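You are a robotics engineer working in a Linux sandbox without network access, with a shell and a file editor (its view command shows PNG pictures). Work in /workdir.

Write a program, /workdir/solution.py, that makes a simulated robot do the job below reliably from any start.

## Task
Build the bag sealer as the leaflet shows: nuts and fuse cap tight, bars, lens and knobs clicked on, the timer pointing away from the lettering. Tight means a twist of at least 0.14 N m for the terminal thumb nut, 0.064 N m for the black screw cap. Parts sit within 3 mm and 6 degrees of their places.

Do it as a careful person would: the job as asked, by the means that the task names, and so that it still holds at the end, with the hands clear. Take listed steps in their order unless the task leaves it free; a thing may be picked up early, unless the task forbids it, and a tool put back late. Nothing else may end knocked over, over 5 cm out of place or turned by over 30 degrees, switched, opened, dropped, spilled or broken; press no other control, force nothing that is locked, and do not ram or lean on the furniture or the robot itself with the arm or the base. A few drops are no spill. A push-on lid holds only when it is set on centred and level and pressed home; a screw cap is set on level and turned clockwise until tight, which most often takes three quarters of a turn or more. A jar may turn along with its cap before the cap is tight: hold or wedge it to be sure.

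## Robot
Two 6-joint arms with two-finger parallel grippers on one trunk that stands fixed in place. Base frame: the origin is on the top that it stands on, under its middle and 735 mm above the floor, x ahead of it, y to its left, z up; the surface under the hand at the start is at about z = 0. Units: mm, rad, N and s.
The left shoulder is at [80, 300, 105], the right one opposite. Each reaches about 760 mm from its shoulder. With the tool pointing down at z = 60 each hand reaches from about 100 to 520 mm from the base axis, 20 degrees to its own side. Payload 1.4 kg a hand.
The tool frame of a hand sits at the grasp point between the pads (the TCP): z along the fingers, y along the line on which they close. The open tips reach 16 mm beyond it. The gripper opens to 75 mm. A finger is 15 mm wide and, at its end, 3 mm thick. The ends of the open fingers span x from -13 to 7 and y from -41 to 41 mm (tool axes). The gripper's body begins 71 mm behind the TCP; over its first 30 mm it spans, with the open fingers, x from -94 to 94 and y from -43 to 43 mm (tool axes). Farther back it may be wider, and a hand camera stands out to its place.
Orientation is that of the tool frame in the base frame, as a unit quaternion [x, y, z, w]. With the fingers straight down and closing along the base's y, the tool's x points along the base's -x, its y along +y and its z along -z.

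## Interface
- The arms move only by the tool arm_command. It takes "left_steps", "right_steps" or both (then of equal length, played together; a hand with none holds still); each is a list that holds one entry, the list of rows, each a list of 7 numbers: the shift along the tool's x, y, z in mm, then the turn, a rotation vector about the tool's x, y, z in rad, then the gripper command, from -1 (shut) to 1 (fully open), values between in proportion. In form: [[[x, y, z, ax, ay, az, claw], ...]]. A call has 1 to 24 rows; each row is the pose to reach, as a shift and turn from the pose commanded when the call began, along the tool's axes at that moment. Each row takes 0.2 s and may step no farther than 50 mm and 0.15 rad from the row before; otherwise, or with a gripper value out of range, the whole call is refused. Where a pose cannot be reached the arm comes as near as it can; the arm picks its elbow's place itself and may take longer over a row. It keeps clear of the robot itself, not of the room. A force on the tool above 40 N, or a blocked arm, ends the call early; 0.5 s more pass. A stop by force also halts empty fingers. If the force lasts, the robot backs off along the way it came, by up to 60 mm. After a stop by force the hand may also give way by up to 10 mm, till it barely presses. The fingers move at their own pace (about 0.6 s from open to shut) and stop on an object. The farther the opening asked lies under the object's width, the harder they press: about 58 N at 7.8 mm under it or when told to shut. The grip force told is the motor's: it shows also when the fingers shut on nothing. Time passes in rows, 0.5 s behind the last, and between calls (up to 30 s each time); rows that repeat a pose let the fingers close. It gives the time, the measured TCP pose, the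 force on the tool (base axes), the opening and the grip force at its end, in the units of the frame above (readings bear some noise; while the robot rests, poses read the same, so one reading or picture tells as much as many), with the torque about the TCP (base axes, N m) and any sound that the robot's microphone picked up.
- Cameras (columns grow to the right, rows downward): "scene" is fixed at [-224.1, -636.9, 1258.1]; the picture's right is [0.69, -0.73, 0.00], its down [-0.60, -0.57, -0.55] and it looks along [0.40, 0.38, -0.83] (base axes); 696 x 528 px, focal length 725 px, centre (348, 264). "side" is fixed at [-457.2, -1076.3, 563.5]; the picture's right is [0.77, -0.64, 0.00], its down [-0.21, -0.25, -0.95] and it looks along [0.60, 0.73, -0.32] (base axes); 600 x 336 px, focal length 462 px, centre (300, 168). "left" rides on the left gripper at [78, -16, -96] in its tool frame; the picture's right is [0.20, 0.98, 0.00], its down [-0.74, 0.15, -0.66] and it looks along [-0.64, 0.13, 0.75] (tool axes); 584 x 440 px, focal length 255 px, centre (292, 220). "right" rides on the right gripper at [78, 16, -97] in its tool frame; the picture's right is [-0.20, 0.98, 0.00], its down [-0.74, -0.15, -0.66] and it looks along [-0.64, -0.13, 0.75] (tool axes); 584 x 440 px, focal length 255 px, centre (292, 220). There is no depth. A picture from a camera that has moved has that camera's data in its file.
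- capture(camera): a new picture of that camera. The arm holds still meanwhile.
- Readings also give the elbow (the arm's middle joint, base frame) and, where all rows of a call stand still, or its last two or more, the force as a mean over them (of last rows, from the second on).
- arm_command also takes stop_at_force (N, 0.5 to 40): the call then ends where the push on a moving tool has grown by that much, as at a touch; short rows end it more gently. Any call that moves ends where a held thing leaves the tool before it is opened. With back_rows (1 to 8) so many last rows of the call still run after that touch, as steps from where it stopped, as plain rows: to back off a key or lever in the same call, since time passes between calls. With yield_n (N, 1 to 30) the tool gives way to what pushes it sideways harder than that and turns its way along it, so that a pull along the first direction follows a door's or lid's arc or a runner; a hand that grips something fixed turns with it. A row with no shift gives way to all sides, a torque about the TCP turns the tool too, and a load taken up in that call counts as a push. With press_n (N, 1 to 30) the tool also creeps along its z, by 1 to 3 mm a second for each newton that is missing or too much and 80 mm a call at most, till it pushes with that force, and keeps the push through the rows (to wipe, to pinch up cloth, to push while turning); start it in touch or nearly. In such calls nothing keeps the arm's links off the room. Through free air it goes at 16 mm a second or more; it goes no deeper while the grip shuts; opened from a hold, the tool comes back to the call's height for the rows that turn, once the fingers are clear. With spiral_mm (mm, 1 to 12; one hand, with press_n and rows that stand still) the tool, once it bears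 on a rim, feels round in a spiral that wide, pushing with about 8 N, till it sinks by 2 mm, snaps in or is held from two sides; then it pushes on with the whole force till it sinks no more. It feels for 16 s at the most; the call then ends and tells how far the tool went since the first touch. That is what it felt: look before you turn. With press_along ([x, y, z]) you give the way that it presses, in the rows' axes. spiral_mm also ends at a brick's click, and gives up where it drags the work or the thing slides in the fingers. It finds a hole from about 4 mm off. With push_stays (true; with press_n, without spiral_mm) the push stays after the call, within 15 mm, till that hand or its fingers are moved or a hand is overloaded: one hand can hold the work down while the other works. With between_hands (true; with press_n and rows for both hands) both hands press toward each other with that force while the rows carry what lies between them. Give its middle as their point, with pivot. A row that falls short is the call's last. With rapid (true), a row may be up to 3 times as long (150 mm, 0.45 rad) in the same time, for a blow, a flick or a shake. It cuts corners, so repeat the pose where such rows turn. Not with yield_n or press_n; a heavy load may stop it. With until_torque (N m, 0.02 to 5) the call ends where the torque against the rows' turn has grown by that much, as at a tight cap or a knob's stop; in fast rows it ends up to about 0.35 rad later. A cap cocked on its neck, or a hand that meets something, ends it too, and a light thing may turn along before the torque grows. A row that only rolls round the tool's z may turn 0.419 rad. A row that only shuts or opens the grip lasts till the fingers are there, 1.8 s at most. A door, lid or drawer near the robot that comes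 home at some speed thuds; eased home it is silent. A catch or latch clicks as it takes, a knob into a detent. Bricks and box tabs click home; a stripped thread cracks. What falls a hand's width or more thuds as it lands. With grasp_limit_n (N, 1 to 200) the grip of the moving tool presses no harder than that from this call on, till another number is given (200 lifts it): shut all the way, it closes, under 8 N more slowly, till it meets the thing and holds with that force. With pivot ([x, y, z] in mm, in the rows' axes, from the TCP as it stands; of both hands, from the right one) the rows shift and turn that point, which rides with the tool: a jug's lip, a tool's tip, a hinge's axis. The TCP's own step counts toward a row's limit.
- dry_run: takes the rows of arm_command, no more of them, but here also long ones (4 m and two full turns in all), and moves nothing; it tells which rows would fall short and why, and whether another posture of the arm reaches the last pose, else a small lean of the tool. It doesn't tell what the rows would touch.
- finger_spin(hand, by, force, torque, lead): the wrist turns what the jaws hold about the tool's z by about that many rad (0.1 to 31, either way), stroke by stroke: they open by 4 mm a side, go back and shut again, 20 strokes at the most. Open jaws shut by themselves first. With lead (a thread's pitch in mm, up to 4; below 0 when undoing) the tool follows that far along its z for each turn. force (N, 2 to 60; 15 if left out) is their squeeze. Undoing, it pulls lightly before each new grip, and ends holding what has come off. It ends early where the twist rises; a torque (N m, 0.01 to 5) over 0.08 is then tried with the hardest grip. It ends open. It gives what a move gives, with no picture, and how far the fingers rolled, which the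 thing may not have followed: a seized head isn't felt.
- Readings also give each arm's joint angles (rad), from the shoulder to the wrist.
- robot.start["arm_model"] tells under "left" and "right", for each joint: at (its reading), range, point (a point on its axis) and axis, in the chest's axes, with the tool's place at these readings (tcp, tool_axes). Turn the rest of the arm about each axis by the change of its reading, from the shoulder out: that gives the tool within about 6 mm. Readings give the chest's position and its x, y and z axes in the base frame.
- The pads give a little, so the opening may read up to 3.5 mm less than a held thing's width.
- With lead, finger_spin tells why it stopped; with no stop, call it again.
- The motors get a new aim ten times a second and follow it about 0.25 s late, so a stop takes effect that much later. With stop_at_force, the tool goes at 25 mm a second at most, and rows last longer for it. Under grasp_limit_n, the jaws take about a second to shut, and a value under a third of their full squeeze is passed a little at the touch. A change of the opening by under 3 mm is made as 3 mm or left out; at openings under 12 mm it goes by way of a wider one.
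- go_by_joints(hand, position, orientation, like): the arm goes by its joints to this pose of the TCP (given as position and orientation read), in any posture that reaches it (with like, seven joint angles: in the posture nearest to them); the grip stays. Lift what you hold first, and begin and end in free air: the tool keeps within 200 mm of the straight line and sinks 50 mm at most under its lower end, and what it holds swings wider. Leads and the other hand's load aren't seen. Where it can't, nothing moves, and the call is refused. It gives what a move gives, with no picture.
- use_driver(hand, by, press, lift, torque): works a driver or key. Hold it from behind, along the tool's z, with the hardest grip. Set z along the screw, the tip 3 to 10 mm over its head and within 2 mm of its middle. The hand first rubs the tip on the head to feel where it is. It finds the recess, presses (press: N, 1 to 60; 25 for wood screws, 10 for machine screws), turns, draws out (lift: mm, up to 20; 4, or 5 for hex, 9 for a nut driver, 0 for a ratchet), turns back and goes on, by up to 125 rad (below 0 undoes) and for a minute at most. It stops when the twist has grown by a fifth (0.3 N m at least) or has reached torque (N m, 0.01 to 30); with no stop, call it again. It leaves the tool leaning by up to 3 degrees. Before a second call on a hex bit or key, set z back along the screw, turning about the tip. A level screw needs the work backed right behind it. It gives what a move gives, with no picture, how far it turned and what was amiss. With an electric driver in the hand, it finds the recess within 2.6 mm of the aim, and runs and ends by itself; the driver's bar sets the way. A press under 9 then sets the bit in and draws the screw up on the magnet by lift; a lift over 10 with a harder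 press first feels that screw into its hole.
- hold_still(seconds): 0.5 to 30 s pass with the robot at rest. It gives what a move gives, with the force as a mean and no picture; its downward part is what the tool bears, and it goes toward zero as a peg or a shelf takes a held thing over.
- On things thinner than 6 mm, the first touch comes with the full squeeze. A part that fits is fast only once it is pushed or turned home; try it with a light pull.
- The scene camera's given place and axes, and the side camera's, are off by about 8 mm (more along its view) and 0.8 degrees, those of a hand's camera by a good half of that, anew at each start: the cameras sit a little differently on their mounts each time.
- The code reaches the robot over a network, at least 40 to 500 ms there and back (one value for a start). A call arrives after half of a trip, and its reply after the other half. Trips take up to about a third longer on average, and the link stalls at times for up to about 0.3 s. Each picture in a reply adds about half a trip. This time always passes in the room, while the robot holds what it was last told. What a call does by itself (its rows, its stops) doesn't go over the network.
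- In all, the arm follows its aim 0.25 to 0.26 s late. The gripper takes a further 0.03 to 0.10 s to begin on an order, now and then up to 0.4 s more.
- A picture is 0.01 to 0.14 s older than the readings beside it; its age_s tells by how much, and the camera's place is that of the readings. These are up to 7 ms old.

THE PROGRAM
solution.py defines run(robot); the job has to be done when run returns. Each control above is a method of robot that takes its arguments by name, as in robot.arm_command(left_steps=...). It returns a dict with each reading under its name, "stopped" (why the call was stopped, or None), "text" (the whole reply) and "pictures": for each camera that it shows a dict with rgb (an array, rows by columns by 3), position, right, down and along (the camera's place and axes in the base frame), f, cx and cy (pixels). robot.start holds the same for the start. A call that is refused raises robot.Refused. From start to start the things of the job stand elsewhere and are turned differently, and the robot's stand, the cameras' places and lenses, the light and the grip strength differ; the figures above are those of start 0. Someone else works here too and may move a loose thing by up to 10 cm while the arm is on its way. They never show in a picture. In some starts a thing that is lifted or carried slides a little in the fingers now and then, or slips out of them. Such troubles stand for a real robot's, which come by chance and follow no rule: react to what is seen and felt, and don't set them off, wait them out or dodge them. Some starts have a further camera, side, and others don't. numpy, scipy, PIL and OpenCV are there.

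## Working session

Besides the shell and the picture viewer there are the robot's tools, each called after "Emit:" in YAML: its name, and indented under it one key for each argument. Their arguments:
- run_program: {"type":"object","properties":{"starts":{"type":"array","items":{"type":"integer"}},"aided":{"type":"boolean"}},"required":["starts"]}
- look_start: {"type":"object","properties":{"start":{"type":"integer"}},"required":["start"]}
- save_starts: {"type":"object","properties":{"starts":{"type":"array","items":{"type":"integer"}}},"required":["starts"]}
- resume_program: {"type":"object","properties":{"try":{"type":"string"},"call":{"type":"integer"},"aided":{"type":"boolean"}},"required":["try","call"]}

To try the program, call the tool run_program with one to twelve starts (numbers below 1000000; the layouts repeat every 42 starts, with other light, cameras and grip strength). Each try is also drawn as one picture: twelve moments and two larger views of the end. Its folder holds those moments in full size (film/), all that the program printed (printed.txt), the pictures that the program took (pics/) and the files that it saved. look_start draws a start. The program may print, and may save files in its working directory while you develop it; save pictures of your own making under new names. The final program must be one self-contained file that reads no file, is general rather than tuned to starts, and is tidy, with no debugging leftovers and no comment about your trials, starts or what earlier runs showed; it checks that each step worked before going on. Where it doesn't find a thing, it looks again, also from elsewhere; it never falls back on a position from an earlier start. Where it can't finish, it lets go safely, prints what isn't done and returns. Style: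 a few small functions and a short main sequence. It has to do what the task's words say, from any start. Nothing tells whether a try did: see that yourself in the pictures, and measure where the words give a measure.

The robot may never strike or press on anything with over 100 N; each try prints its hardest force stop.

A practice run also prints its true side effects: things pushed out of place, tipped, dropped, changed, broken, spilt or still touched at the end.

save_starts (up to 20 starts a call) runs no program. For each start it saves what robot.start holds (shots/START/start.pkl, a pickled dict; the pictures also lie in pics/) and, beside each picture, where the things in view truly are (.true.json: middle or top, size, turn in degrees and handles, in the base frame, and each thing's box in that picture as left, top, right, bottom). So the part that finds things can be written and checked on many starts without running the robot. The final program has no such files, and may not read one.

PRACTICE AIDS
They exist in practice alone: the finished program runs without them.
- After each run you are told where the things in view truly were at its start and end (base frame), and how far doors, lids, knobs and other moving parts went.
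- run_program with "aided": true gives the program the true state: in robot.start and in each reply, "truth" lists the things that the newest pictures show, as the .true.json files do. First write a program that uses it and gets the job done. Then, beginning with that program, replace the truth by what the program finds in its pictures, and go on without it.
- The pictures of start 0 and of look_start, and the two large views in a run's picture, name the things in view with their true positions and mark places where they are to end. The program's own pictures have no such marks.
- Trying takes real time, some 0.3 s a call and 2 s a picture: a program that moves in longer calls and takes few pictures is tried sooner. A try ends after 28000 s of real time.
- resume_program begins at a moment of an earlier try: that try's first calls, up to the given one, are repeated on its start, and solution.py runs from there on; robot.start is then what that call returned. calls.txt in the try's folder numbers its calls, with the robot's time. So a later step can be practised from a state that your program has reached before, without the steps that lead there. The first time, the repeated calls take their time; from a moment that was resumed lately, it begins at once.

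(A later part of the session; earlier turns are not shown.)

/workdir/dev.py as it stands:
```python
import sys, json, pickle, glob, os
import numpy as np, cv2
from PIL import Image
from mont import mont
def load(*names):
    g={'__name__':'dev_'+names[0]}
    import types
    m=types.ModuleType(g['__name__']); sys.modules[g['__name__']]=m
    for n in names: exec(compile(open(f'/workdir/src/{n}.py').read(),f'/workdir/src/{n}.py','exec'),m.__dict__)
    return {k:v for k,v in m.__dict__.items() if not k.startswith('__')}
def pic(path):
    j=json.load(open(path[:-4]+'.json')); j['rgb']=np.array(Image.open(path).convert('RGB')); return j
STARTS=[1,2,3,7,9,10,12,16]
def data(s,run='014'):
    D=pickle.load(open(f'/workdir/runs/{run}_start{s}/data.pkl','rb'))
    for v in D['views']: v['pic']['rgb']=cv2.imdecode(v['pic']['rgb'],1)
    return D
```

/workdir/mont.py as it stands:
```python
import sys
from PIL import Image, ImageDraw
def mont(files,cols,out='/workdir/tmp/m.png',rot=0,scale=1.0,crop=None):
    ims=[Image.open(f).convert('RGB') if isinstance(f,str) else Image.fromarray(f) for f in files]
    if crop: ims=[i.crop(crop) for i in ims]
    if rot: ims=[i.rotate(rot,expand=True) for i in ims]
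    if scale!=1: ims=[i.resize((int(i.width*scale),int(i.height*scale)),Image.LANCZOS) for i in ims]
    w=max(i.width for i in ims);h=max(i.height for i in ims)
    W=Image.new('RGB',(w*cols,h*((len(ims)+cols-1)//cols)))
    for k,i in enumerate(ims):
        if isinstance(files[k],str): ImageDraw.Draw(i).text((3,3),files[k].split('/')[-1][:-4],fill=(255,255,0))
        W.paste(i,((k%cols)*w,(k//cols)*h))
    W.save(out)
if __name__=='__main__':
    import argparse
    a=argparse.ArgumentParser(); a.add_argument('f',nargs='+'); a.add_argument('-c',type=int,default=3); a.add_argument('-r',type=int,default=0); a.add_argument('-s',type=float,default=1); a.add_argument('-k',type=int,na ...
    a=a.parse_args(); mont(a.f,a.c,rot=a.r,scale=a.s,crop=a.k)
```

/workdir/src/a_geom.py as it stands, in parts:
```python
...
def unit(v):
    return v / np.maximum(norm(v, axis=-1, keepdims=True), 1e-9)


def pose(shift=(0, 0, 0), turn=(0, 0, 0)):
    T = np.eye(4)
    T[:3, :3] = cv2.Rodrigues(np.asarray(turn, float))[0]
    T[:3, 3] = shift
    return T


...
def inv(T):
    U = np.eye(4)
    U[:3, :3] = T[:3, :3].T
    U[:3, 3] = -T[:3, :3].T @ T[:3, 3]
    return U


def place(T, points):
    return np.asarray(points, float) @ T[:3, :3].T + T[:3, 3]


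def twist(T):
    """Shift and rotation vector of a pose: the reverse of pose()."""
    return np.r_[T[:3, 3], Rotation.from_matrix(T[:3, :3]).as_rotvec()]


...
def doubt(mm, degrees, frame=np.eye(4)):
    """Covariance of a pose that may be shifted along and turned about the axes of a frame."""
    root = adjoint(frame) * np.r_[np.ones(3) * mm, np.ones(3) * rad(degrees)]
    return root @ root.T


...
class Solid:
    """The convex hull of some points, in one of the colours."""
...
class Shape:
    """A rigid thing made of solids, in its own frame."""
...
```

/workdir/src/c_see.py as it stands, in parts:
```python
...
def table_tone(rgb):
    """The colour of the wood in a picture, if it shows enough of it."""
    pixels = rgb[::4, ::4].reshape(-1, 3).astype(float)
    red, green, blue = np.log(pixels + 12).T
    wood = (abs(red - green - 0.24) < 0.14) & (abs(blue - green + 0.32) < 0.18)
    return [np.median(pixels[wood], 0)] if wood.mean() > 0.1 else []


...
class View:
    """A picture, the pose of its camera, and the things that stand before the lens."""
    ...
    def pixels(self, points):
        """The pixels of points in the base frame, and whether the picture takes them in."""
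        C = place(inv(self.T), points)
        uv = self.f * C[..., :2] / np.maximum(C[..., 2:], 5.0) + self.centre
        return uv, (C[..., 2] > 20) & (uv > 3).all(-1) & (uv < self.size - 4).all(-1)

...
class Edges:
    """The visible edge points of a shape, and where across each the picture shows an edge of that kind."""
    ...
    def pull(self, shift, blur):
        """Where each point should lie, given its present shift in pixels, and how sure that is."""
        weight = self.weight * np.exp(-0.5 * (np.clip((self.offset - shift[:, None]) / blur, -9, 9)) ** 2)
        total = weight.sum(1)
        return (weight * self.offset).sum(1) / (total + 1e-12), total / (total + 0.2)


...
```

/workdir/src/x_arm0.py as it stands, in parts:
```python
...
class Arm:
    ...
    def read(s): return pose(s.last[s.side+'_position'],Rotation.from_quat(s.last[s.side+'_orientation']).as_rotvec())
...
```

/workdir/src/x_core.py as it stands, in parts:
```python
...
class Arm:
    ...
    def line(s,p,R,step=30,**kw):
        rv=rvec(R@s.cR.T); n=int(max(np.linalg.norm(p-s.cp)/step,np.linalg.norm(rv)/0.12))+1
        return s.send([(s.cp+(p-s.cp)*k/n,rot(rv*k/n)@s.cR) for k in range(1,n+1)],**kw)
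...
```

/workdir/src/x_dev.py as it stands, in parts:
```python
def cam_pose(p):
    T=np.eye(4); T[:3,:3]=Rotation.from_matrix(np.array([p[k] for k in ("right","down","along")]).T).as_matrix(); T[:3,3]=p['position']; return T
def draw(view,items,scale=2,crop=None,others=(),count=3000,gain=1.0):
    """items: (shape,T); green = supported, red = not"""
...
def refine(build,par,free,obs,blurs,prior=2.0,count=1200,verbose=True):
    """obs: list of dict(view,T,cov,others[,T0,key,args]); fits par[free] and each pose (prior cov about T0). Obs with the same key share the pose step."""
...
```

Emit:
run_program:
  starts: [1,2,3,9,12]

```text
start 1: the program ran to its end; ended at 22 s after 22 calls; force stops 0; side effects: none; picture: runs/015_start1/film.png
truly, at the start (base frame, mm): sealer body middle [238.0, 60.0, 53.0], turned -115.0 degrees; white insulator bar middle [343.0, 398.0, 14.0], turned -91.0 degrees; heating strip middle [397.0, 396.0, 17.0], turned -91.0 degrees; brown non-stick cover middle [449.0, 395.0, 16.0], turned -91.0 degrees; return spring middle [259.0, 378.0, 27.0], turned -177.0 degrees; sealer arm middle [421.0, 110.0, 31.0], turned -81.0 degrees; red hinge pin middle [365.0, -349.0, 15.0], turned -7.0 degrees; terminal thumb nut middle [470.0, 314.0, 13.0], turned 84.0 degrees; terminal thumb nut middle [269.0, 491.0, 13.0], turned -137.0 degrees; clamp bar middle [405.0, -220.0, 21.0], turned -90.0 degrees; clamp bar middle [453.0, -220.0, 21.0], turned -90.0 degrees; black push knob middle [440.0, -315.0, 23.0], turned -90.0 degrees; black screw cap middle [218.0, -200.0, 12.0], turned 180.0 degrees; orange lamp lens middle [288.0, -333.0, 14.0], turned -27.0 degrees; white timer knob middle [344.0, -189.0, 15.0],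 turned -135.0 degrees; sealer fittings tray middle [365.0, -255.0, 9.0], turned -90.0 degrees
truly, at the end (base frame, mm): sealer body middle [238.0, 60.0, 53.0], turned -115.0 degrees; white insulator bar middle [343.0, 398.0, 14.0], turned -91.0 degrees; heating strip middle [397.0, 396.0, 17.0], turned -91.0 degrees; brown non-stick cover middle [449.0, 395.0, 16.0], turned -91.0 degrees; return spring middle [259.0, 378.0, 27.0], turned -177.0 degrees; sealer arm middle [421.0, 110.0, 31.0], turned -81.0 degrees; red hinge pin middle [365.0, -349.0, 15.0], turned -7.0 degrees; fuse middle [285.0, -190.0, 22.0], turned -90.0 degrees; terminal thumb nut middle [470.0, 314.0, 13.0], turned 84.0 degrees; terminal thumb nut middle [269.0, 491.0, 13.0], turned -137.0 degrees; clamp bar middle [405.0, -220.0, 21.0], turned -90.0 degrees; clamp bar middle [453.0, -220.0, 21.0], turned -90.0 degrees; black push knob middle [440.0, -315.0, 23.0], turned -90.0 degrees; black screw cap middle [218.0, -200.0, 12.0], turned 180.0 degrees; orange lamp lens middle [288.0, -333.0, 14.0], turned -27.0 degrees; white timer knob middle [344.0, -189.0, 15.0], turned -135.0 degrees

start 2: the program ran to its end; ended at 24 s after 22 calls; force stops 0; side effects: none; picture: runs/015_start2/film.png
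truly, at the start (base frame, mm): sealer body middle [270.0, -28.0, 53.0], turned -93.0 degrees; white insulator bar middle [343.0, 285.0, 14.0], turned -90.0 degrees; heating strip middle [397.0, 285.0, 17.0], turned -90.0 degrees; brown non-stick cover middle [449.0, 285.0, 16.0], turned -90.0 degrees; return spring middle [259.0, 236.0, 27.0], turned 100.0 degrees; sealer arm middle [428.0, -22.0, 31.0], turned -89.0 degrees; red hinge pin middle [363.0, -437.0, 15.0], turned -116.0 degrees; terminal thumb nut middle [267.0, 357.0, 13.0], turned 134.0 degrees; terminal thumb nut middle [494.0, 363.0, 9.0], turned 100.0 degrees; clamp bar middle [405.0, -320.0, 21.0], turned -90.0 degrees; clamp bar middle [358.0, -323.0, 13.0], turned 63.0 degrees; black push knob middle [469.0, -411.0, 23.0], turned -92.0 degrees; black screw cap middle [441.0, -300.0, 18.0], turned -24.0 degrees; orange lamp lens middle [360.0, -241.0, 8.0], turned 9.0 degrees; white timer knob middle [294.0, -441.0, 15.0], turned 80.0 degrees; sealer parts tray middle [365.0, 285.0, 9.0], turned -90.0 degrees
truly, at the end (base frame, mm): sealer body middle [270.0, -28.0, 53.0], turned -93.0 degrees; white insulator bar middle [343.0, 285.0, 14.0], turned -90.0 degrees; heating strip middle [397.0, 285.0, 17.0], turned -90.0 degrees; brown non-stick cover middle [449.0, 285.0, 16.0], turned -90.0 degrees; return spring middle [259.0, 236.0, 27.0], turned 100.0 degrees; sealer arm middle [428.0, -22.0, 31.0], turned -89.0 degrees; red hinge pin middle [363.0, -437.0, 15.0], turned -116.0 degrees; fuse middle [285.0, -290.0, 22.0], turned -90.0 degrees; terminal thumb nut middle [267.0, 357.0, 13.0], turned 134.0 degrees; terminal thumb nut middle [494.0, 363.0, 9.0], turned 100.0 degrees;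 clamp bar middle [405.0, -320.0, 21.0], turned -90.0 degrees; clamp bar middle [358.0, -323.0, 13.0], turned 63.0 degrees; black push knob middle [469.0, -411.0, 23.0], turned -92.0 degrees; black screw cap middle [441.0, -300.0, 18.0], turned -24.0 degrees; orange lamp lens middle [360.0, -241.0, 8.0], turned 9.0 degrees; white timer knob middle [294.0, -441.0, 15.0], turned 80.0 degrees

start 3: the program ran to its end; ended at 22 s after 22 calls; force stops 0; side effects: none; picture: runs/015_start3/film.png
truly, at the start (base frame, mm): sealer body middle [315.0, 116.0, 53.0], turned -94.0 degrees; white insulator bar middle [343.0, 435.0, 14.0], turned -90.0 degrees; heating strip middle [397.0, 435.0, 17.0], turned -90.0 degrees; brown non-stick cover middle [449.0, 435.0, 16.0], turned -90.0 degrees; return spring middle [139.0, 406.0, 21.0], turned -42.0 degrees; sealer arm middle [438.0, 95.0, 31.0], turned -95.0 degrees; red hinge pin middle [280.0, -247.0, 15.0], turned 120.0 degrees; fuse middle [285.0, -140.0, 22.0], turned -90.0 degrees; terminal thumb nut middle [228.0, 509.0, 7.0], turned -61.0 degrees; terminal thumb nut middle [341.0, 551.0, 9.0], turned -168.0 degrees; clamp bar middle [392.0, -184.0, 13.0], turned 92.0 degrees; clamp bar middle [453.0, -170.0, 21.0], turned -90.0 degrees; black push knob middle [431.0, -278.0, 23.0], turned 92.0 degrees; black screw cap middle [297.0, -185.0, 18.0], turned -122.0 degrees; orange lamp lens middle [285.0, -293.0, 14.0], turned 176.0 degrees; white timer knob middle [340.0, -121.0, 15.0], turned 155.0 degrees
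truly, at the end (base frame, mm): sealer body middle [315.0, 116.0, 53.0], turned -94.0 degrees; white insulator bar middle [343.0, 435.0, 14.0], turned -90.0 degrees; heating strip middle [397.0, 435.0, 17.0], turned -90.0 degrees; brown non-stick cover middle [449.0, 435.0, 16.0], turned -90.0 degrees; return spring middle [139.0, 406.0, 21.0], turned -42.0 degrees; sealer arm middle [438.0, 95.0, 31.0], turned -95.0 degrees; red hinge pin middle [280.0, -247.0, 15.0], turned 120.0 degrees; fuse middle [285.0, -140.0, 22.0], turned -90.0 degrees; terminal thumb nut middle [228.0, 509.0, 7.0], turned -61.0 degrees; terminal thumb nut middle [341.0, 551.0, 9.0], turned -168.0 degrees; clamp bar middle [392.0, -184.0, 13.0], turned 92.0 degrees; clamp bar middle [453.0, -170.0, 21.0], turned -90.0 degrees; black push knob middle [431.0, -278.0, 23.0], turned 92.0 degrees; black screw cap middle [297.0, -185.0, 18.0], turned -122.0 degrees; orange lamp lens middle [285.0, -293.0, 14.0], turned 176.0 degrees; white timer knob middle [340.0, -121.0, 15.0], turned 155.0 degrees

start 9: the program ran to its end; ended at 27 s after 22 calls; force stops 0; side effects: none; picture: runs/015_start9/film.png
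truly, at the start (base frame, mm): sealer body middle [248.0, 74.0, 53.0], turned -86.0 degrees; white insulator bar middle [346.0, 400.0, 14.0], turned -90.0 degrees; heating strip middle [400.0, 401.0, 17.0], turned -90.0 degrees; brown non-stick cover middle [453.0, 375.0, 16.0], turned 74.0 degrees; return spring middle [200.0, 322.0, 21.0], turned -178.0 degrees; sealer arm middle [399.0, 65.0, 31.0], turned -99.0 degrees; red hinge pin middle [335.0, -354.0, 14.0], turned 33.0 degrees; terminal thumb nut middle [261.0, 475.0, 13.0], turned 96.0 degrees; terminal thumb nut middle [293.0, 400.0, 13.0], turned -90.0 degrees; clamp bar middle [405.0, -220.0, 21.0], turned -90.0 degrees; clamp bar middle [453.0, -220.0, 21.0], turned -90.0 degrees; black push knob middle [440.0, -315.0, 23.0], turned -90.0 degrees; black screw cap middle [346.0, -268.0, 18.0], turned 87.0 degrees; orange lamp lens middle [192.0, -219.0, 8.0], turned 105.0 degrees; white timer knob middle [343.0, -215.0, 15.0], turned -90.0 degrees; sealer fittings tray middle [365.0, -255.0, 9.0], turned -90.0 degrees
truly, at the end (base frame, mm): sealer body middle [248.0, 74.0, 53.0], turned -86.0 degrees; white insulator bar middle [346.0, 400.0, 14.0], turned -90.0 degrees; heating strip middle [400.0, 401.0, 17.0], turned -90.0 degrees; brown non-stick cover middle [453.0, 375.0, 16.0], turned 74.0 degrees; return spring middle [200.0, 322.0, 21.0], turned -178.0 degrees; sealer arm middle [399.0, 65.0, 31.0], turned -99.0 degrees; red hinge pin middle [335.0, -354.0, 14.0], turned 33.0 degrees; fuse middle [285.0, -190.0, 22.0], turned -90.0 degrees; terminal thumb nut middle [261.0, 475.0, 13.0], turned 96.0 degrees; terminal thumb nut middle [293.0, 400.0, 13.0], turned -90.0 degrees; clamp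 bar middle [405.0, -220.0, 21.0], turned -90.0 degrees; clamp bar middle [453.0, -220.0, 21.0], turned -90.0 degrees; black push knob middle [440.0, -315.0, 23.0], turned -90.0 degrees; black screw cap middle [346.0, -268.0, 18.0], turned 87.0 degrees; orange lamp lens middle [192.0, -219.0, 8.0], turned 105.0 degrees; white timer knob middle [343.0, -215.0, 15.0], turned -90.0 degrees

start 12: the program ran to its end; ended at 23 s after 22 calls; force stops 0; side effects: none; picture: runs/015_start12/film.png
truly, at the start (base frame, mm): sealer body middle [257.0, 101.0, 53.0], turned -84.0 degrees; white insulator bar middle [355.0, 453.0, 14.0], turned -90.0 degrees; heating strip middle [409.0, 452.0, 17.0], turned -90.0 degrees; brown non-stick cover middle [449.0, 498.0, 16.0], turned 87.0 degrees; return spring middle [212.0, 321.0, 21.0], turned 145.0 degrees; sealer arm middle [434.0, 146.0, 31.0], turned -94.0 degrees; red hinge pin middle [337.0, -327.0, 15.0], turned -165.0 degrees; fuse middle [262.0, -151.0, 22.0], turned -89.0 degrees; terminal thumb nut middle [237.0, 545.0, 10.0], turned 96.0 degrees; terminal thumb nut middle [302.0, 453.0, 13.0], turned -90.0 degrees; clamp bar middle [383.0, -180.0, 21.0], turned -89.0 degrees; clamp bar middle [431.0, -179.0, 21.0], turned -89.0 degrees; black push knob middle [414.0, -304.0, 23.0], turned 23.0 degrees; black screw cap middle [247.0, -239.0, 18.0], turned 26.0 degrees; orange lamp lens middle [304.0, -230.0, 14.0], turned -178.0 degrees; white timer knob middle [326.0, -133.0, 15.0], turned -178.0 degrees
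truly, at the end (base frame, mm): sealer body middle [257.0, 101.0, 53.0], turned -84.0 degrees; white insulator bar middle [355.0, 453.0, 14.0], turned -90.0 degrees; heating strip middle [409.0, 452.0, 17.0], turned -90.0 degrees; brown non-stick cover middle [449.0, 498.0, 16.0], turned 87.0 degrees; return spring middle [212.0, 321.0, 21.0], turned 145.0 degrees; sealer arm middle [434.0, 146.0, 31.0], turned -94.0 degrees; red hinge pin middle [337.0, -327.0, 15.0], turned -165.0 degrees; fuse middle [262.0, -151.0, 22.0], turned -89.0 degrees; terminal thumb nut middle [237.0, 545.0, 10.0], turned 96.0 degrees; terminal thumb nut middle [302.0, 453.0, 13.0], turned -90.0 degrees; clamp bar middle [383.0, -180.0, 21.0], turned -89.0 degrees; clamp bar middle [431.0, -179.0, 21.0], turned -89.0 degrees; black push knob middle [414.0, -304.0, 23.0], turned 23.0 degrees; black screw cap middle [247.0, -239.0, 18.0], turned 26.0 degrees; orange lamp lens middle [304.0, -230.0, 14.0], turned -178.0 degrees; white timer knob middle [326.0, -133.0, 15.0], turned -178.0 degrees
```

```bash
cd /workdir; cat > tmp/fing2.py <<'E'
import sys; sys.path.insert(0,'/workdir')
from dev import *
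globals().update(load('a_geom','b_kin','c_see','x_dev'))
def tool(r,side): return pose(r[side+'_position'],Rotation.from_quat(r[side+'_orientation']).as_rotvec())
N=5
par=dict(z0=16,f0=4,b0=-5,t0=3,g0=0, z1=10,f1=6,b1=-13,t1=3.5,g1=.2, z2=-1,f2=6,b2=-19,t2=4,g2=.6, z3=-56,f3=7,b3=-65,t3=19,g3=4,z4=-62,f4=7,b4=-70,t4=19,g4=4.4)
def build(p,gap):
    S=[]
    for s in(-1,1):
        for k in range(N-1):
            S.append(Solid([(p[e+str(j)],s*(gap/2+p['g%d'%j]+t),p['z%d'%j]) for j in(k,k+1) for e in 'fb' for t in(0,p['t%d'%j])],BLACK))
    sh=Shape(S); dz=abs(np.diff(sh.points[sh.ends][...,2],axis=1)[:,0])
    sh.crease&=(dz>1)&(abs(sh.normals).max(2).min(1)>.6); return sh
obs=[]
def add(p,read,gap,key):
    v=View(p,TABLE/table_tone(p['rgb'])[0] if table_tone(p['rgb']) else np.ones(3),inv(read)@cam_pose(p))
    obs.append(dict(view=v,T=np.eye(4),cov=doubt((2.5,2.5,5),.5,v.T),args=(round(gap) if gap>70 else round(gap,1),),key=key))
for s in (1,2,3,9,12):
    D=data(s,'015')['views']
    for v in D: add(v['pic'],v['read'],v['gap'],(s,v['side']))
    print([v['gap'] for v in D[:5]], np.std([twist(inv(v['read'])@cam_pose(v['pic'])) for v in D[:5]],0).round(4))
for side in('right','left'):
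    for s in range(42):
        if s in (1,2,3,9,12): continue
        st=pickle.load(open(f'/workdir/shots/{s}/start.pkl','rb')); add(st['pictures'][side],tool(st,side),st[side+'_finger_gap'],(s,side))
refine(build,par,[],obs,[14,10,8,6,5,4,3],count=400)
free=[k for k in par if k not in('z4','b4')]
for it in range(4):
    refine(build,par,free,obs,[3,2,2,1.5,1.5,1,1,1][(it>0)*3:],count=500,prior=4)
    tw=np.array([twist(inv(o['view'].T)@inv(o['T'])@o['view'].T) for o in obs[:50:5]+obs[50:]]); print(tw.mean(0).round(3),tw.std(0).round(3))
pickle.dump((par,[(o['key'],o['T']) for o in obs]),open('tmp/fing2.pkl','wb'))
mont([draw(o['view'],[(build(par,*o['args']),o['T'])],3,(140,150,450,345),gain=1.4) for o in [obs[i] for i in(31,32,33,34,36,39)]],2)
E
time python tmp/fing2.py
```

```text
[74.9, 44.9, 23.0, 10.1, 0.0] [0.0675 0.044  0.1181 0.0005 0.0008 0.0004]
[74.9, 45.0, 22.9, 9.9, 0.0] [1.434e-01 9.050e-02 2.439e-01 2.000e-04 7.000e-04 6.000e-04]
[75.0, 45.0, 23.0, 10.0, 0.0] [0.08   0.1935 0.0974 0.0004 0.0006 0.0007]
[74.9, 44.8, 23.2, 9.9, 0.0] [0.1372 0.1158 0.1303 0.0002 0.0006 0.0005]
[74.9, 44.9, 23.1, 9.9, 0.0] [0.0204 0.1476 0.0672 0.0007 0.0007 0.0007]
support 0.68 rms 1.62 n 124
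support 0.55 rms 0.64 n 124
z0=16.08 f0=5.00? b0=-5.68? t0=2.35 g0=-0.07 z1=8.81 f1=5.73? b1=-11.97? t1=4.00 g1=-0.28 z2=-3.33 f2=5.41? b2=-22.50? t2=4.72 g2=0.02 z3=-56.89 f3=6.19? b3=-75.18? t3=20.63 g3=4.26 f4=6.04? t4=19.26 g4=4.55
[-1.880e-01 -2.040e-01  1.654e+00 -1.000e-03 -1.000e-03  2.000e-03] [2.624 2.736 5.813 0.009 0.007 0.006]
support 0.56 rms 0.60 n 124
z0=16.22 f0=4.72? b0=-5.92? t0=2.41 g0=-0.03 z1=8.95 f1=5.68? b1=-11.92? t1=3.90 g1=-0.30 z2=-4.21 f2=5.25? b2=-23.41? t2=4.99 g2=0.07 z3=-57.77 f3=6.22? b3=-75.96? t3=20.84 g3=4.34 f4=5.61? t4=19.25 g4=4.57
[-1.870e-01 -1.110e-01  1.601e+00 -1.000e-03 -1.000e-03  1.000e-03] [2.671e+00 2.786e+00 5.917e+00 8.000e-03 7.000e-03 5.000e-03]
support 0.57 rms 0.58 n 124
z0=16.11 f0=4.75? b0=-5.86? t0=2.44 g0=-0.02 z1=9.18 f1=5.71? b1=-11.81? t1=3.81 g1=-0.25 z2=-5.22 f2=5.37? b2=-24.05? t2=5.13 g2=0.13 z3=-58.84 f3=6.48? b3=-76.34? t3=21.09 g3=4.34 f4=5.02? t4=19.41 g4=4.66
[-1.810e-01 -1.800e-02  1.309e+00 -1.000e-03 -1.000e-03  1.000e-03] [2.673e+00 2.784e+00 5.924e+00 7.000e-03 7.000e-03 5.000e-03]
support 0.57 rms 0.55 n 124
z0=15.87 f0=4.80? b0=-5.71? t0=2.52 g0=-0.03 z1=9.39 f1=5.68? b1=-11.59? t1=3.74 g1=-0.21 z2=-6.28 f2=5.51? b2=-24.71? t2=5.27 g2=0.18 z3=-59.79 f3=6.68? b3=-76.52? t3=21.35 g3=4.35 f4=4.32? t4=19.58 g4=4.74
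[-2.010e-01  6.300e-02  1.029e+00 -1.000e-03 -1.000e-03  1.000e-03] [2.684e+00 2.772e+00 5.933e+00 6.000e-03 8.000e-03 5.000e-03]
real	0m30.705s
user	0m30.327s
sys	0m0.548s
```

View /workdir/tmp/m.png

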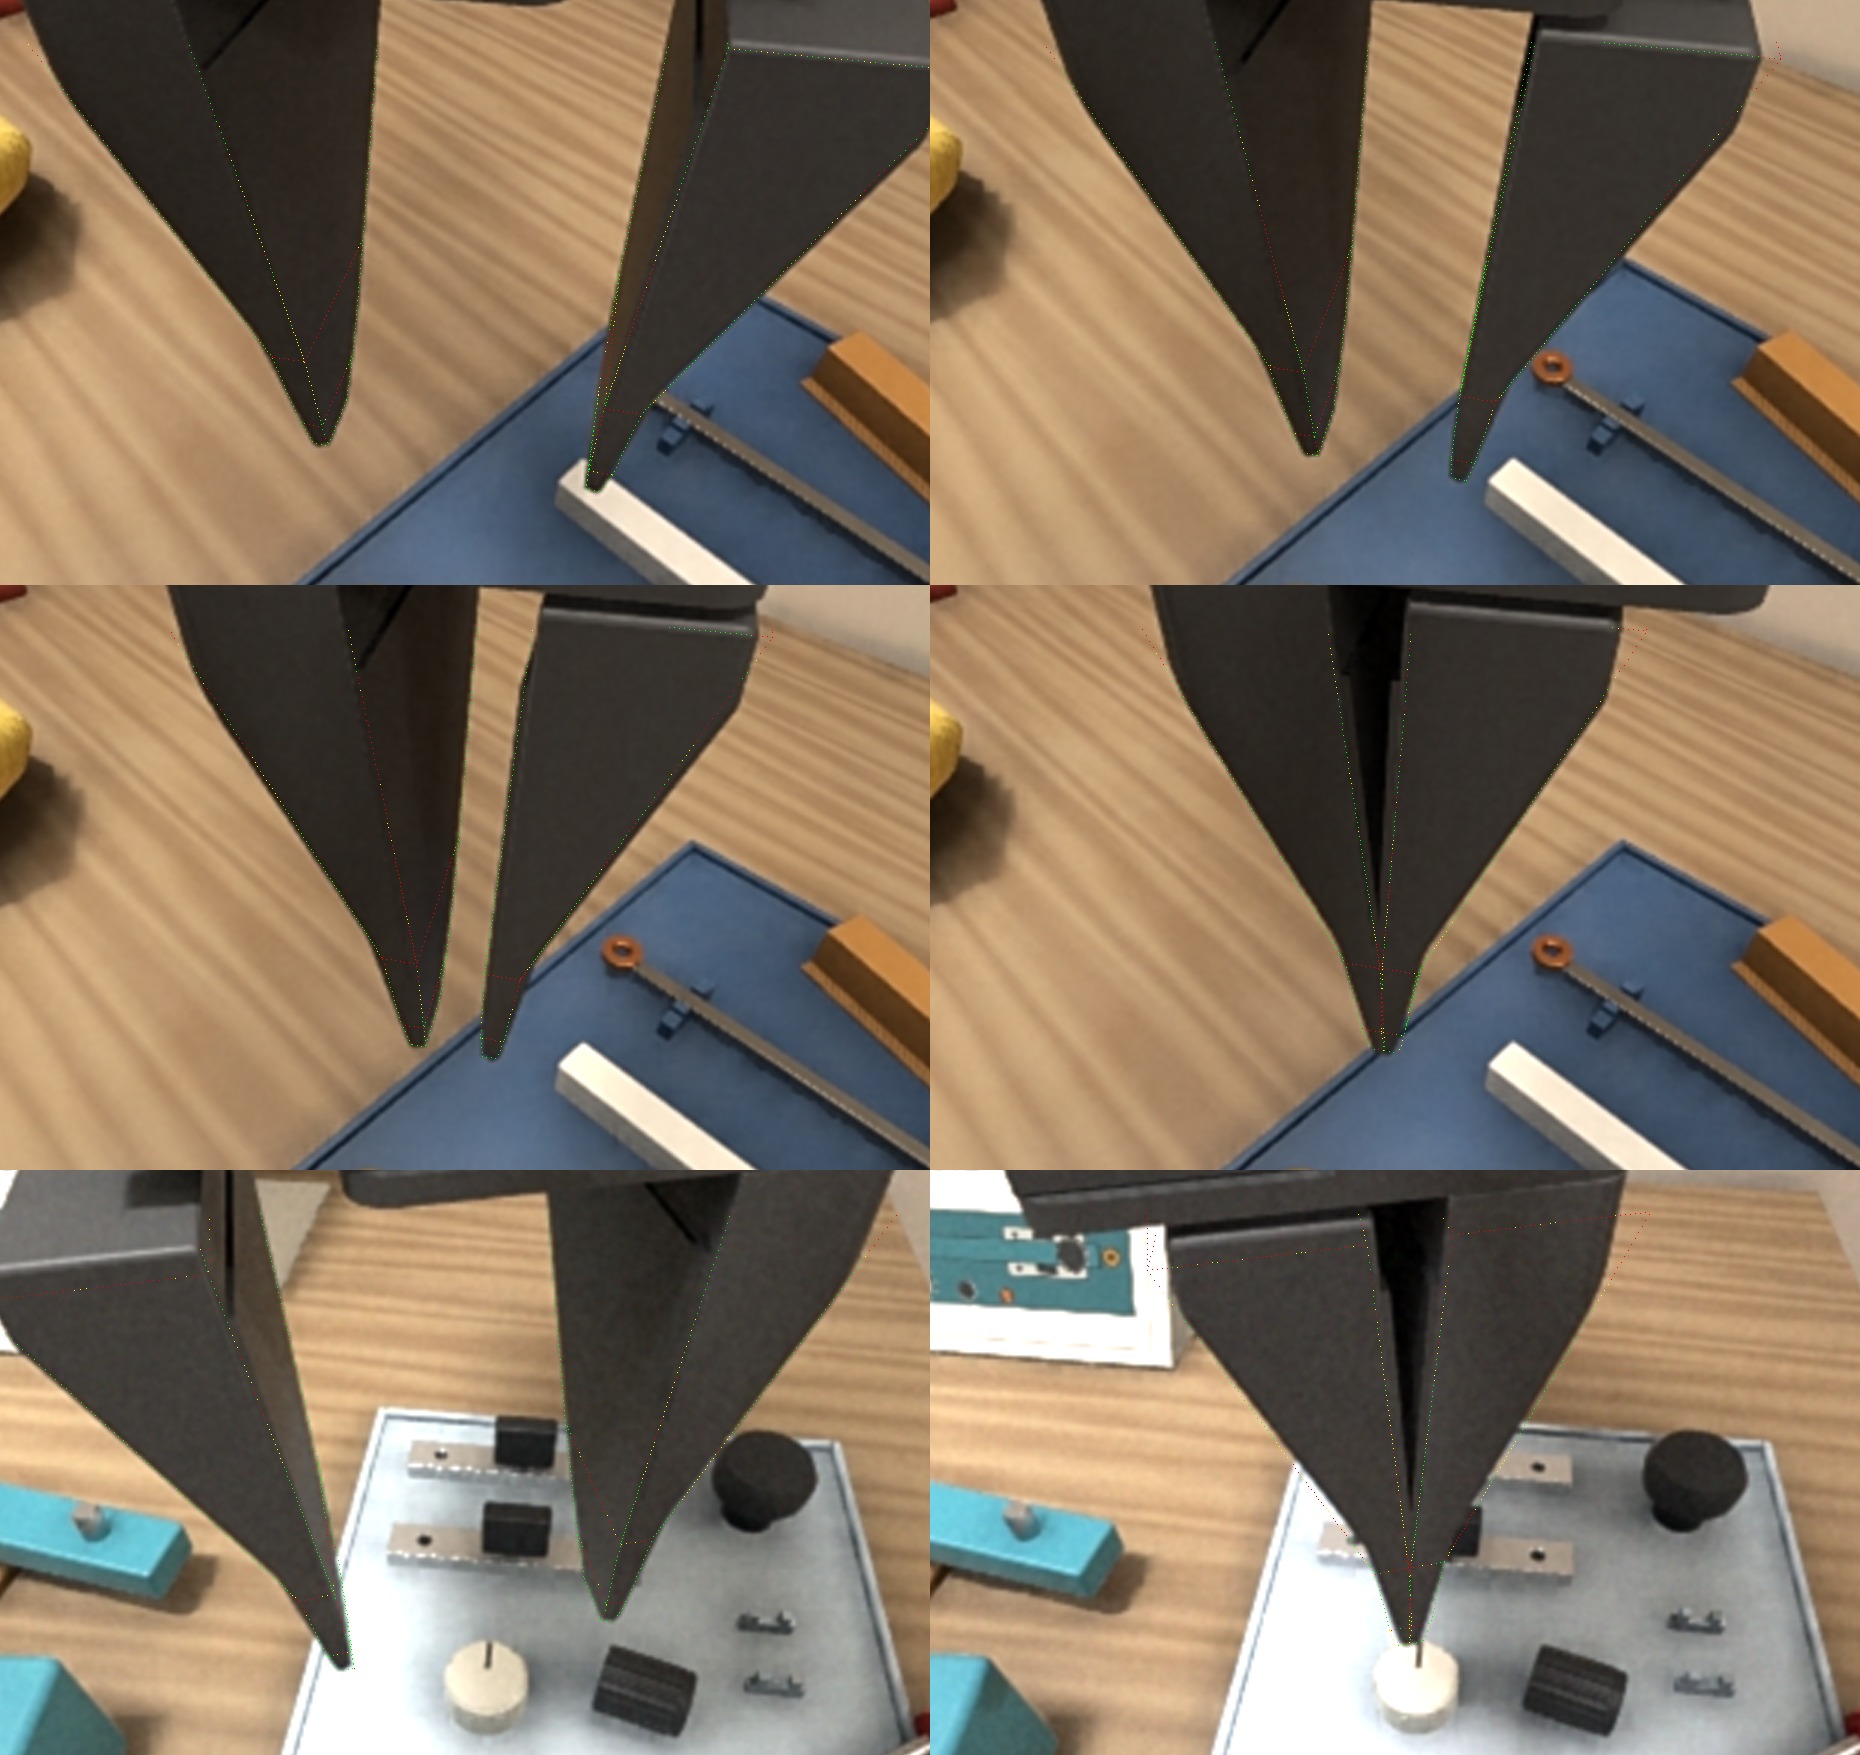

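```bash
cd /workdir; python - <<'E'
s=open('tmp/fing2.py').read()
a=s.index('par=dict('); b=s.index('obs=[]')
s=s[:a]+'''par=dict(z0=16,b0=-5.7,t0=2.5, z1=9.4,b1=-11.6,t1=3.8, z2=-5,b2=-23,t2=5.1, z3=-53,b3=-70,t3=19.5,g3=3.9,z4=-62,t4=19.3,g4=4.6,f0=4.8,f=5.6,f4=5.6,g=0)
def build(p,gap):
    S=[]; p=dict(p,g0=p['g'],g1=p['g'],g2=p['g'],f1=p['f'],f2=p['f']+(p['f4']-p['f'])*.2,f3=p['f']+(p['f4']-p['f'])*.87,b4=p['b3']-8)
    for s in(-1,1):
        for k in range(N-1):
            S.append(Solid([(p[e+str(j)],s*(gap/2+p['g%d'%j]+t),p['z%d'%j]) for j in(k,k+1) for e in 'fb' for t in(0,p['t%d'%j])],BLACK))
    sh=Shape(S); z=sh.points[sh.ends][...,2]
    sh.crease&=((abs(z[:,0]-z[:,1])>1)&(abs(sh.normals).max(2).min(1)>.6))|(z.max(1)<p['z4']+.1); return sh
'''+s[b:]
a=s.index('refine(build,par,[],obs'); b=s.index('pickle.dump')
s=s[:a]+'''for it in range(3):
    for o in obs: o['T']=np.eye(4)
    refine(build,par,[],obs,[14,10,8,6,5,4,3,3,2,2],count=400)
    refine(build,par,list(par),obs,[2,2,1.5,1.5,1.5,1,1,1],count=500,prior=4)
    tw=np.array([twist(inv(o['view'].T)@inv(o['T'])@o['view'].T) for o in obs[:50:5]+obs[50:]]); print(tw.mean(0).round(3),tw.std(0).round(3))
print(np.round([o['stat'] for o in obs[:50:5]],2).T); print(np.round(sorted(o['stat'][0] for o in obs[50:]),2))
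'''+s[b:]
open('tmp/fing2.py','w').write(s.replace("    print([v['gap']","    #print([v['gap']"))
E
time python tmp/fing2.py
```

```text
support 0.63 rms 0.94 n 124
support 0.55 rms 0.56 n 124
z0=15.32? b0=-5.71? t0=2.42 z1=8.64? b1=-12.67? t1=3.56 z2=-7.40? b2=-24.29? t2=5.34 z3=-54.75? b3=-71.14? t3=19.94 g3=4.02 z4=-62.94? t4=19.71 g4=4.39 f0=4.75? f=5.60? f4=6.51? g=0.05
[-0.236  0.131  0.626 -0.004 -0.001  0.001] [2.651e+00 2.766e+00 5.941e+00 8.000e-03 8.000e-03 5.000e-03]
support 0.63 rms 0.94 n 124
support 0.54 rms 0.58 n 124
z0=15.14? b0=-5.72? t0=2.32 z1=8.88? b1=-12.37? t1=3.37 z2=-8.41? b2=-24.92? t2=5.68 z3=-55.50? b3=-71.77? t3=20.35 g3=4.13 z4=-63.26? t4=19.67 g4=4.64 f0=4.88? f=5.70? f4=6.25? g=0.09
[-0.267  0.126  0.496 -0.004 -0.001  0.   ] [2.615e+00 2.833e+00 6.115e+00 8.000e-03 8.000e-03 5.000e-03]
support 0.63 rms 0.94 n 124
support 0.54 rms 0.58 n 124
z0=15.31? b0=-5.62? t0=2.27 z1=9.57? b1=-11.78? t1=3.25 z2=-8.88? b2=-25.25? t2=5.92 z3=-56.26? b3=-72.83? t3=20.54 g3=4.24 z4=-63.23? t4=19.54 g4=4.61 f0=5.07? f=5.87? f4=6.35? g=0.10
[-0.274  0.127  0.459 -0.003 -0.001  0.   ] [2.579e+00 2.771e+00 6.078e+00 8.000e-03 7.000e-03 5.000e-03]
[[0.54 0.33 0.38 0.64 0.48 0.48 0.52 0.49 0.39 0.3 ]
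 [0.53 0.99 0.82 0.44 0.52 0.91 0.62 0.88 0.98 1.12]]
[0.41 0.49 0.49 0.5  0.5  0.51 0.52 0.52 0.52 0.52 0.52 0.53 0.53 0.53
 0.53 0.54 0.54 0.54 0.54 0.55 0.55 0.55 0.55 0.55 0.55 0.55 0.55 0.55
 0.55 0.56 0.56 0.56 0.56 0.56 0.56 0.57 0.57 0.57 0.57 0.57 0.57 0.57
 0.57 0.57 0.58 0.58 0.58 0.58 0.58 0.58 0.58 0.58 0.59 0.59 0.59 0.59
 0.59 0.59 0.6  0.6  0.61 0.61 0.61 0.61 0.61 0.61 0.61 0.62 0.62 0.62
 0.62 0.63 0.64 0.68]
real	0m41.862s
user	0m41.718s
sys	0m0.340s
```

View /workdir/tmp/m.png

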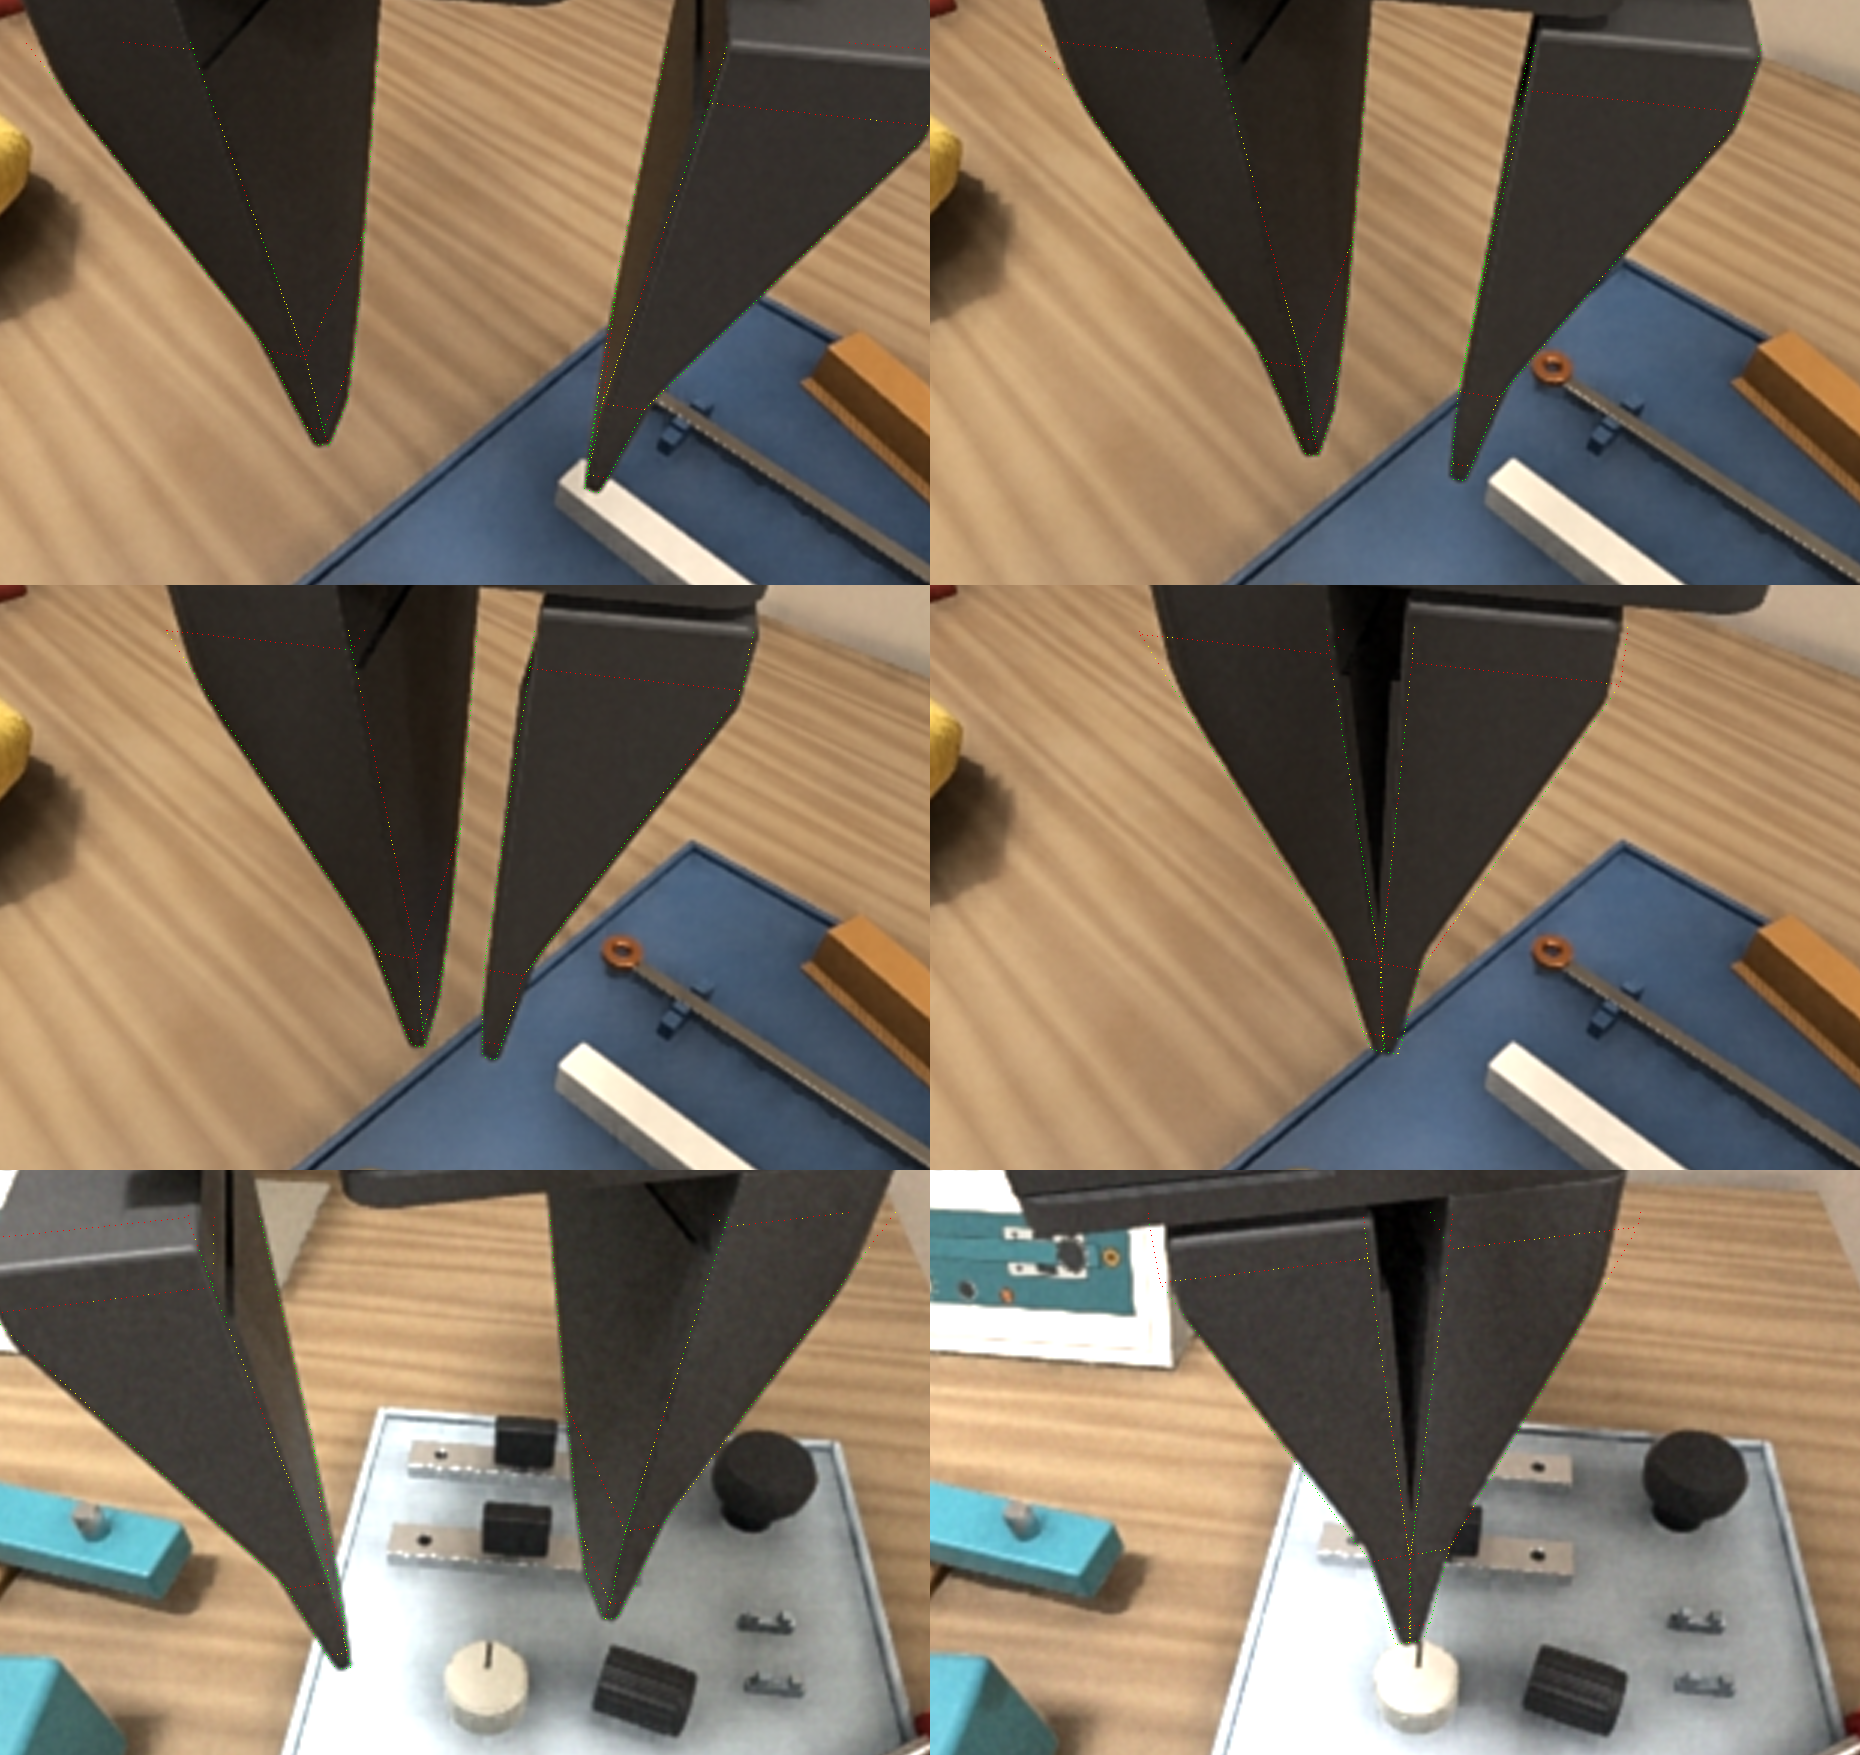

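```bash
cd /workdir; cat > tmp/fing3.py <<'E'
exec(open('/workdir/tmp/fing2.py').read().split('for it in range(3)')[0])
par,Ts=pickle.load(open('tmp/fing2.pkl','rb'))
par.update(z3=-54.3,t3=19.8,z4=-62,t4=19.5)
for i,o in enumerate(obs[:50]):
    o['key']=i; o['T0']=np.eye(4); o['T']=Ts[i][1]
refine(build,par,[],obs[:50],[5,4,3,3,2,2,1.5,1,1],count=800)
for i,o in enumerate(obs[:50]):
    C=inv(o['view'].T)@inv(o['T'])@o['view'].T
    if i<40 and i//5 in(0,1,2,7): print(o['args'],twist(C)[:3].round(1),np.degrees(twist(C)[3:]).round(1),np.round(o['stat'],2), o['view'].pixels(place(o['T'],[0,0,16]))[0].round(1))
E
python tmp/fing3.py
```

```text
support 0.55 rms 0.58 n 50
(75,) [-1.6 -5.5 10.1] [ 0.4 -1.   0.1] [0.55 0.44] [298.6 204.4]
(44.9,) [-2.2 -5.4 10.9] [ 0.6 -0.7 -0.1] [0.56 0.48] [298.8 204.4]
(23.0,) [-2.6 -5.4 13. ] [ 0.7 -0.4 -0.1] [0.67 0.46] [298.4 204.7]
(10.1,) [-2.2 -5.2 15.1] [ 0.9 -0.6 -0. ] [0.63 0.49] [298.4 204.8]
(0.0,) [-3.1 -5.6 10.3] [ 1.2 -0.2 -0.4] [0.61 0.43] [298.4 207.7]
(75,) [-2.4  2.9  3.6] [-0.3  0.3 -0. ] [0.48 0.91] [294.7 189.2]
(44.9,) [-2.2  2.6  5.1] [-0.4  0.2  0. ] [0.49 0.9 ] [294.6 188.9]
(23.0,) [-2.   3.4  7.6] [0.1 0.1 0.2] [0.53 0.64] [294.6 188.9]
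(10.1,) [-1.4  2.8 12.6] [ 0.1 -0.3  0.1] [0.54 0.65] [295.2 188.7]
(0.0,) [-2.4  2.3 12.5] [0.  0.3 0.2] [0.48 0.69] [294.6 189.9]
(75,) [-2.9 -2.6  4.1] [-1.3 -0.5  0.9] [0.4  0.84] [297.7 191.3]
(45.0,) [-3.6 -3.9  8. ] [-1.6 -0.2  0.5] [0.46 0.96] [298.6 191.8]
(22.9,) [-6.1 -1.5 11.9] [-0.5  0.9 -0.7] [0.58 0.64] [299.  191.5]
(9.9,) [-4.3  0.  14. ] [ 0.1  0.  -0.3] [0.6  0.52] [299.3 190.7]
(0.0,) [-3.6  0.1 12.8] [ 0.5 -0.3 -0.8] [0.57 0.55] [300.  192.7]
(75,) [-2.   1.2 -2.5] [0.3 0.4 0.6] [0.56 0.45] [291.6 193.5]
(44.8,) [-1.7  1.  -1.5] [0.2 0.4 0.7] [0.59 0.5 ] [291.3 193.5]
(23.2,) [-1.7  0.1  0.2] [-0.1  0.3  0.5] [0.58 0.48] [291.7 193.7]
(9.9,) [-1.3  1.4  1.2] [0.4 0.2 0.6] [0.64 0.49] [291.6 193.3]
(0.0,) [-2.3 -0.8 -1.7] [-0.2  0.7  0.8] [0.53 0.57] [291.  195.2]
```

```bash
cd /workdir; cat >> tmp/fing3.py <<'E'
ims=[]
for i in (5,10,35):
    o=obs[i]; v=o['view']; sh=build(par,*o['args']); im=cv2.resize(np.clip(v.rgb*1.3,0,255).astype(np.uint8),None,fx=3,fy=3,interpolation=cv2.INTER_CUBIC)
    e=Edges(v,sh,o['T'],[],5,250); r,w=e.pull(np.zeros(len(e.points)),2); uv=v.pixels(e.points)[0]
    n=unit(v.pixels(e.points+1e-3*e.slope)[0]-uv)
    for p,d,k in zip(uv,n*r[:,None],w):
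        if k>.4: cv2.line(im,tuple((p*3+1).astype(int)),tuple((p*3+1+d*25).astype(int)),(0,255,0),1); cv2.circle(im,tuple((p*3+1).astype(int)),1,(255,0,0))
    ims.append(im[450:1020,180:1700])
mont(ims,1)
E
python tmp/fing3.py >/dev/null
```

```text
(no output)
```

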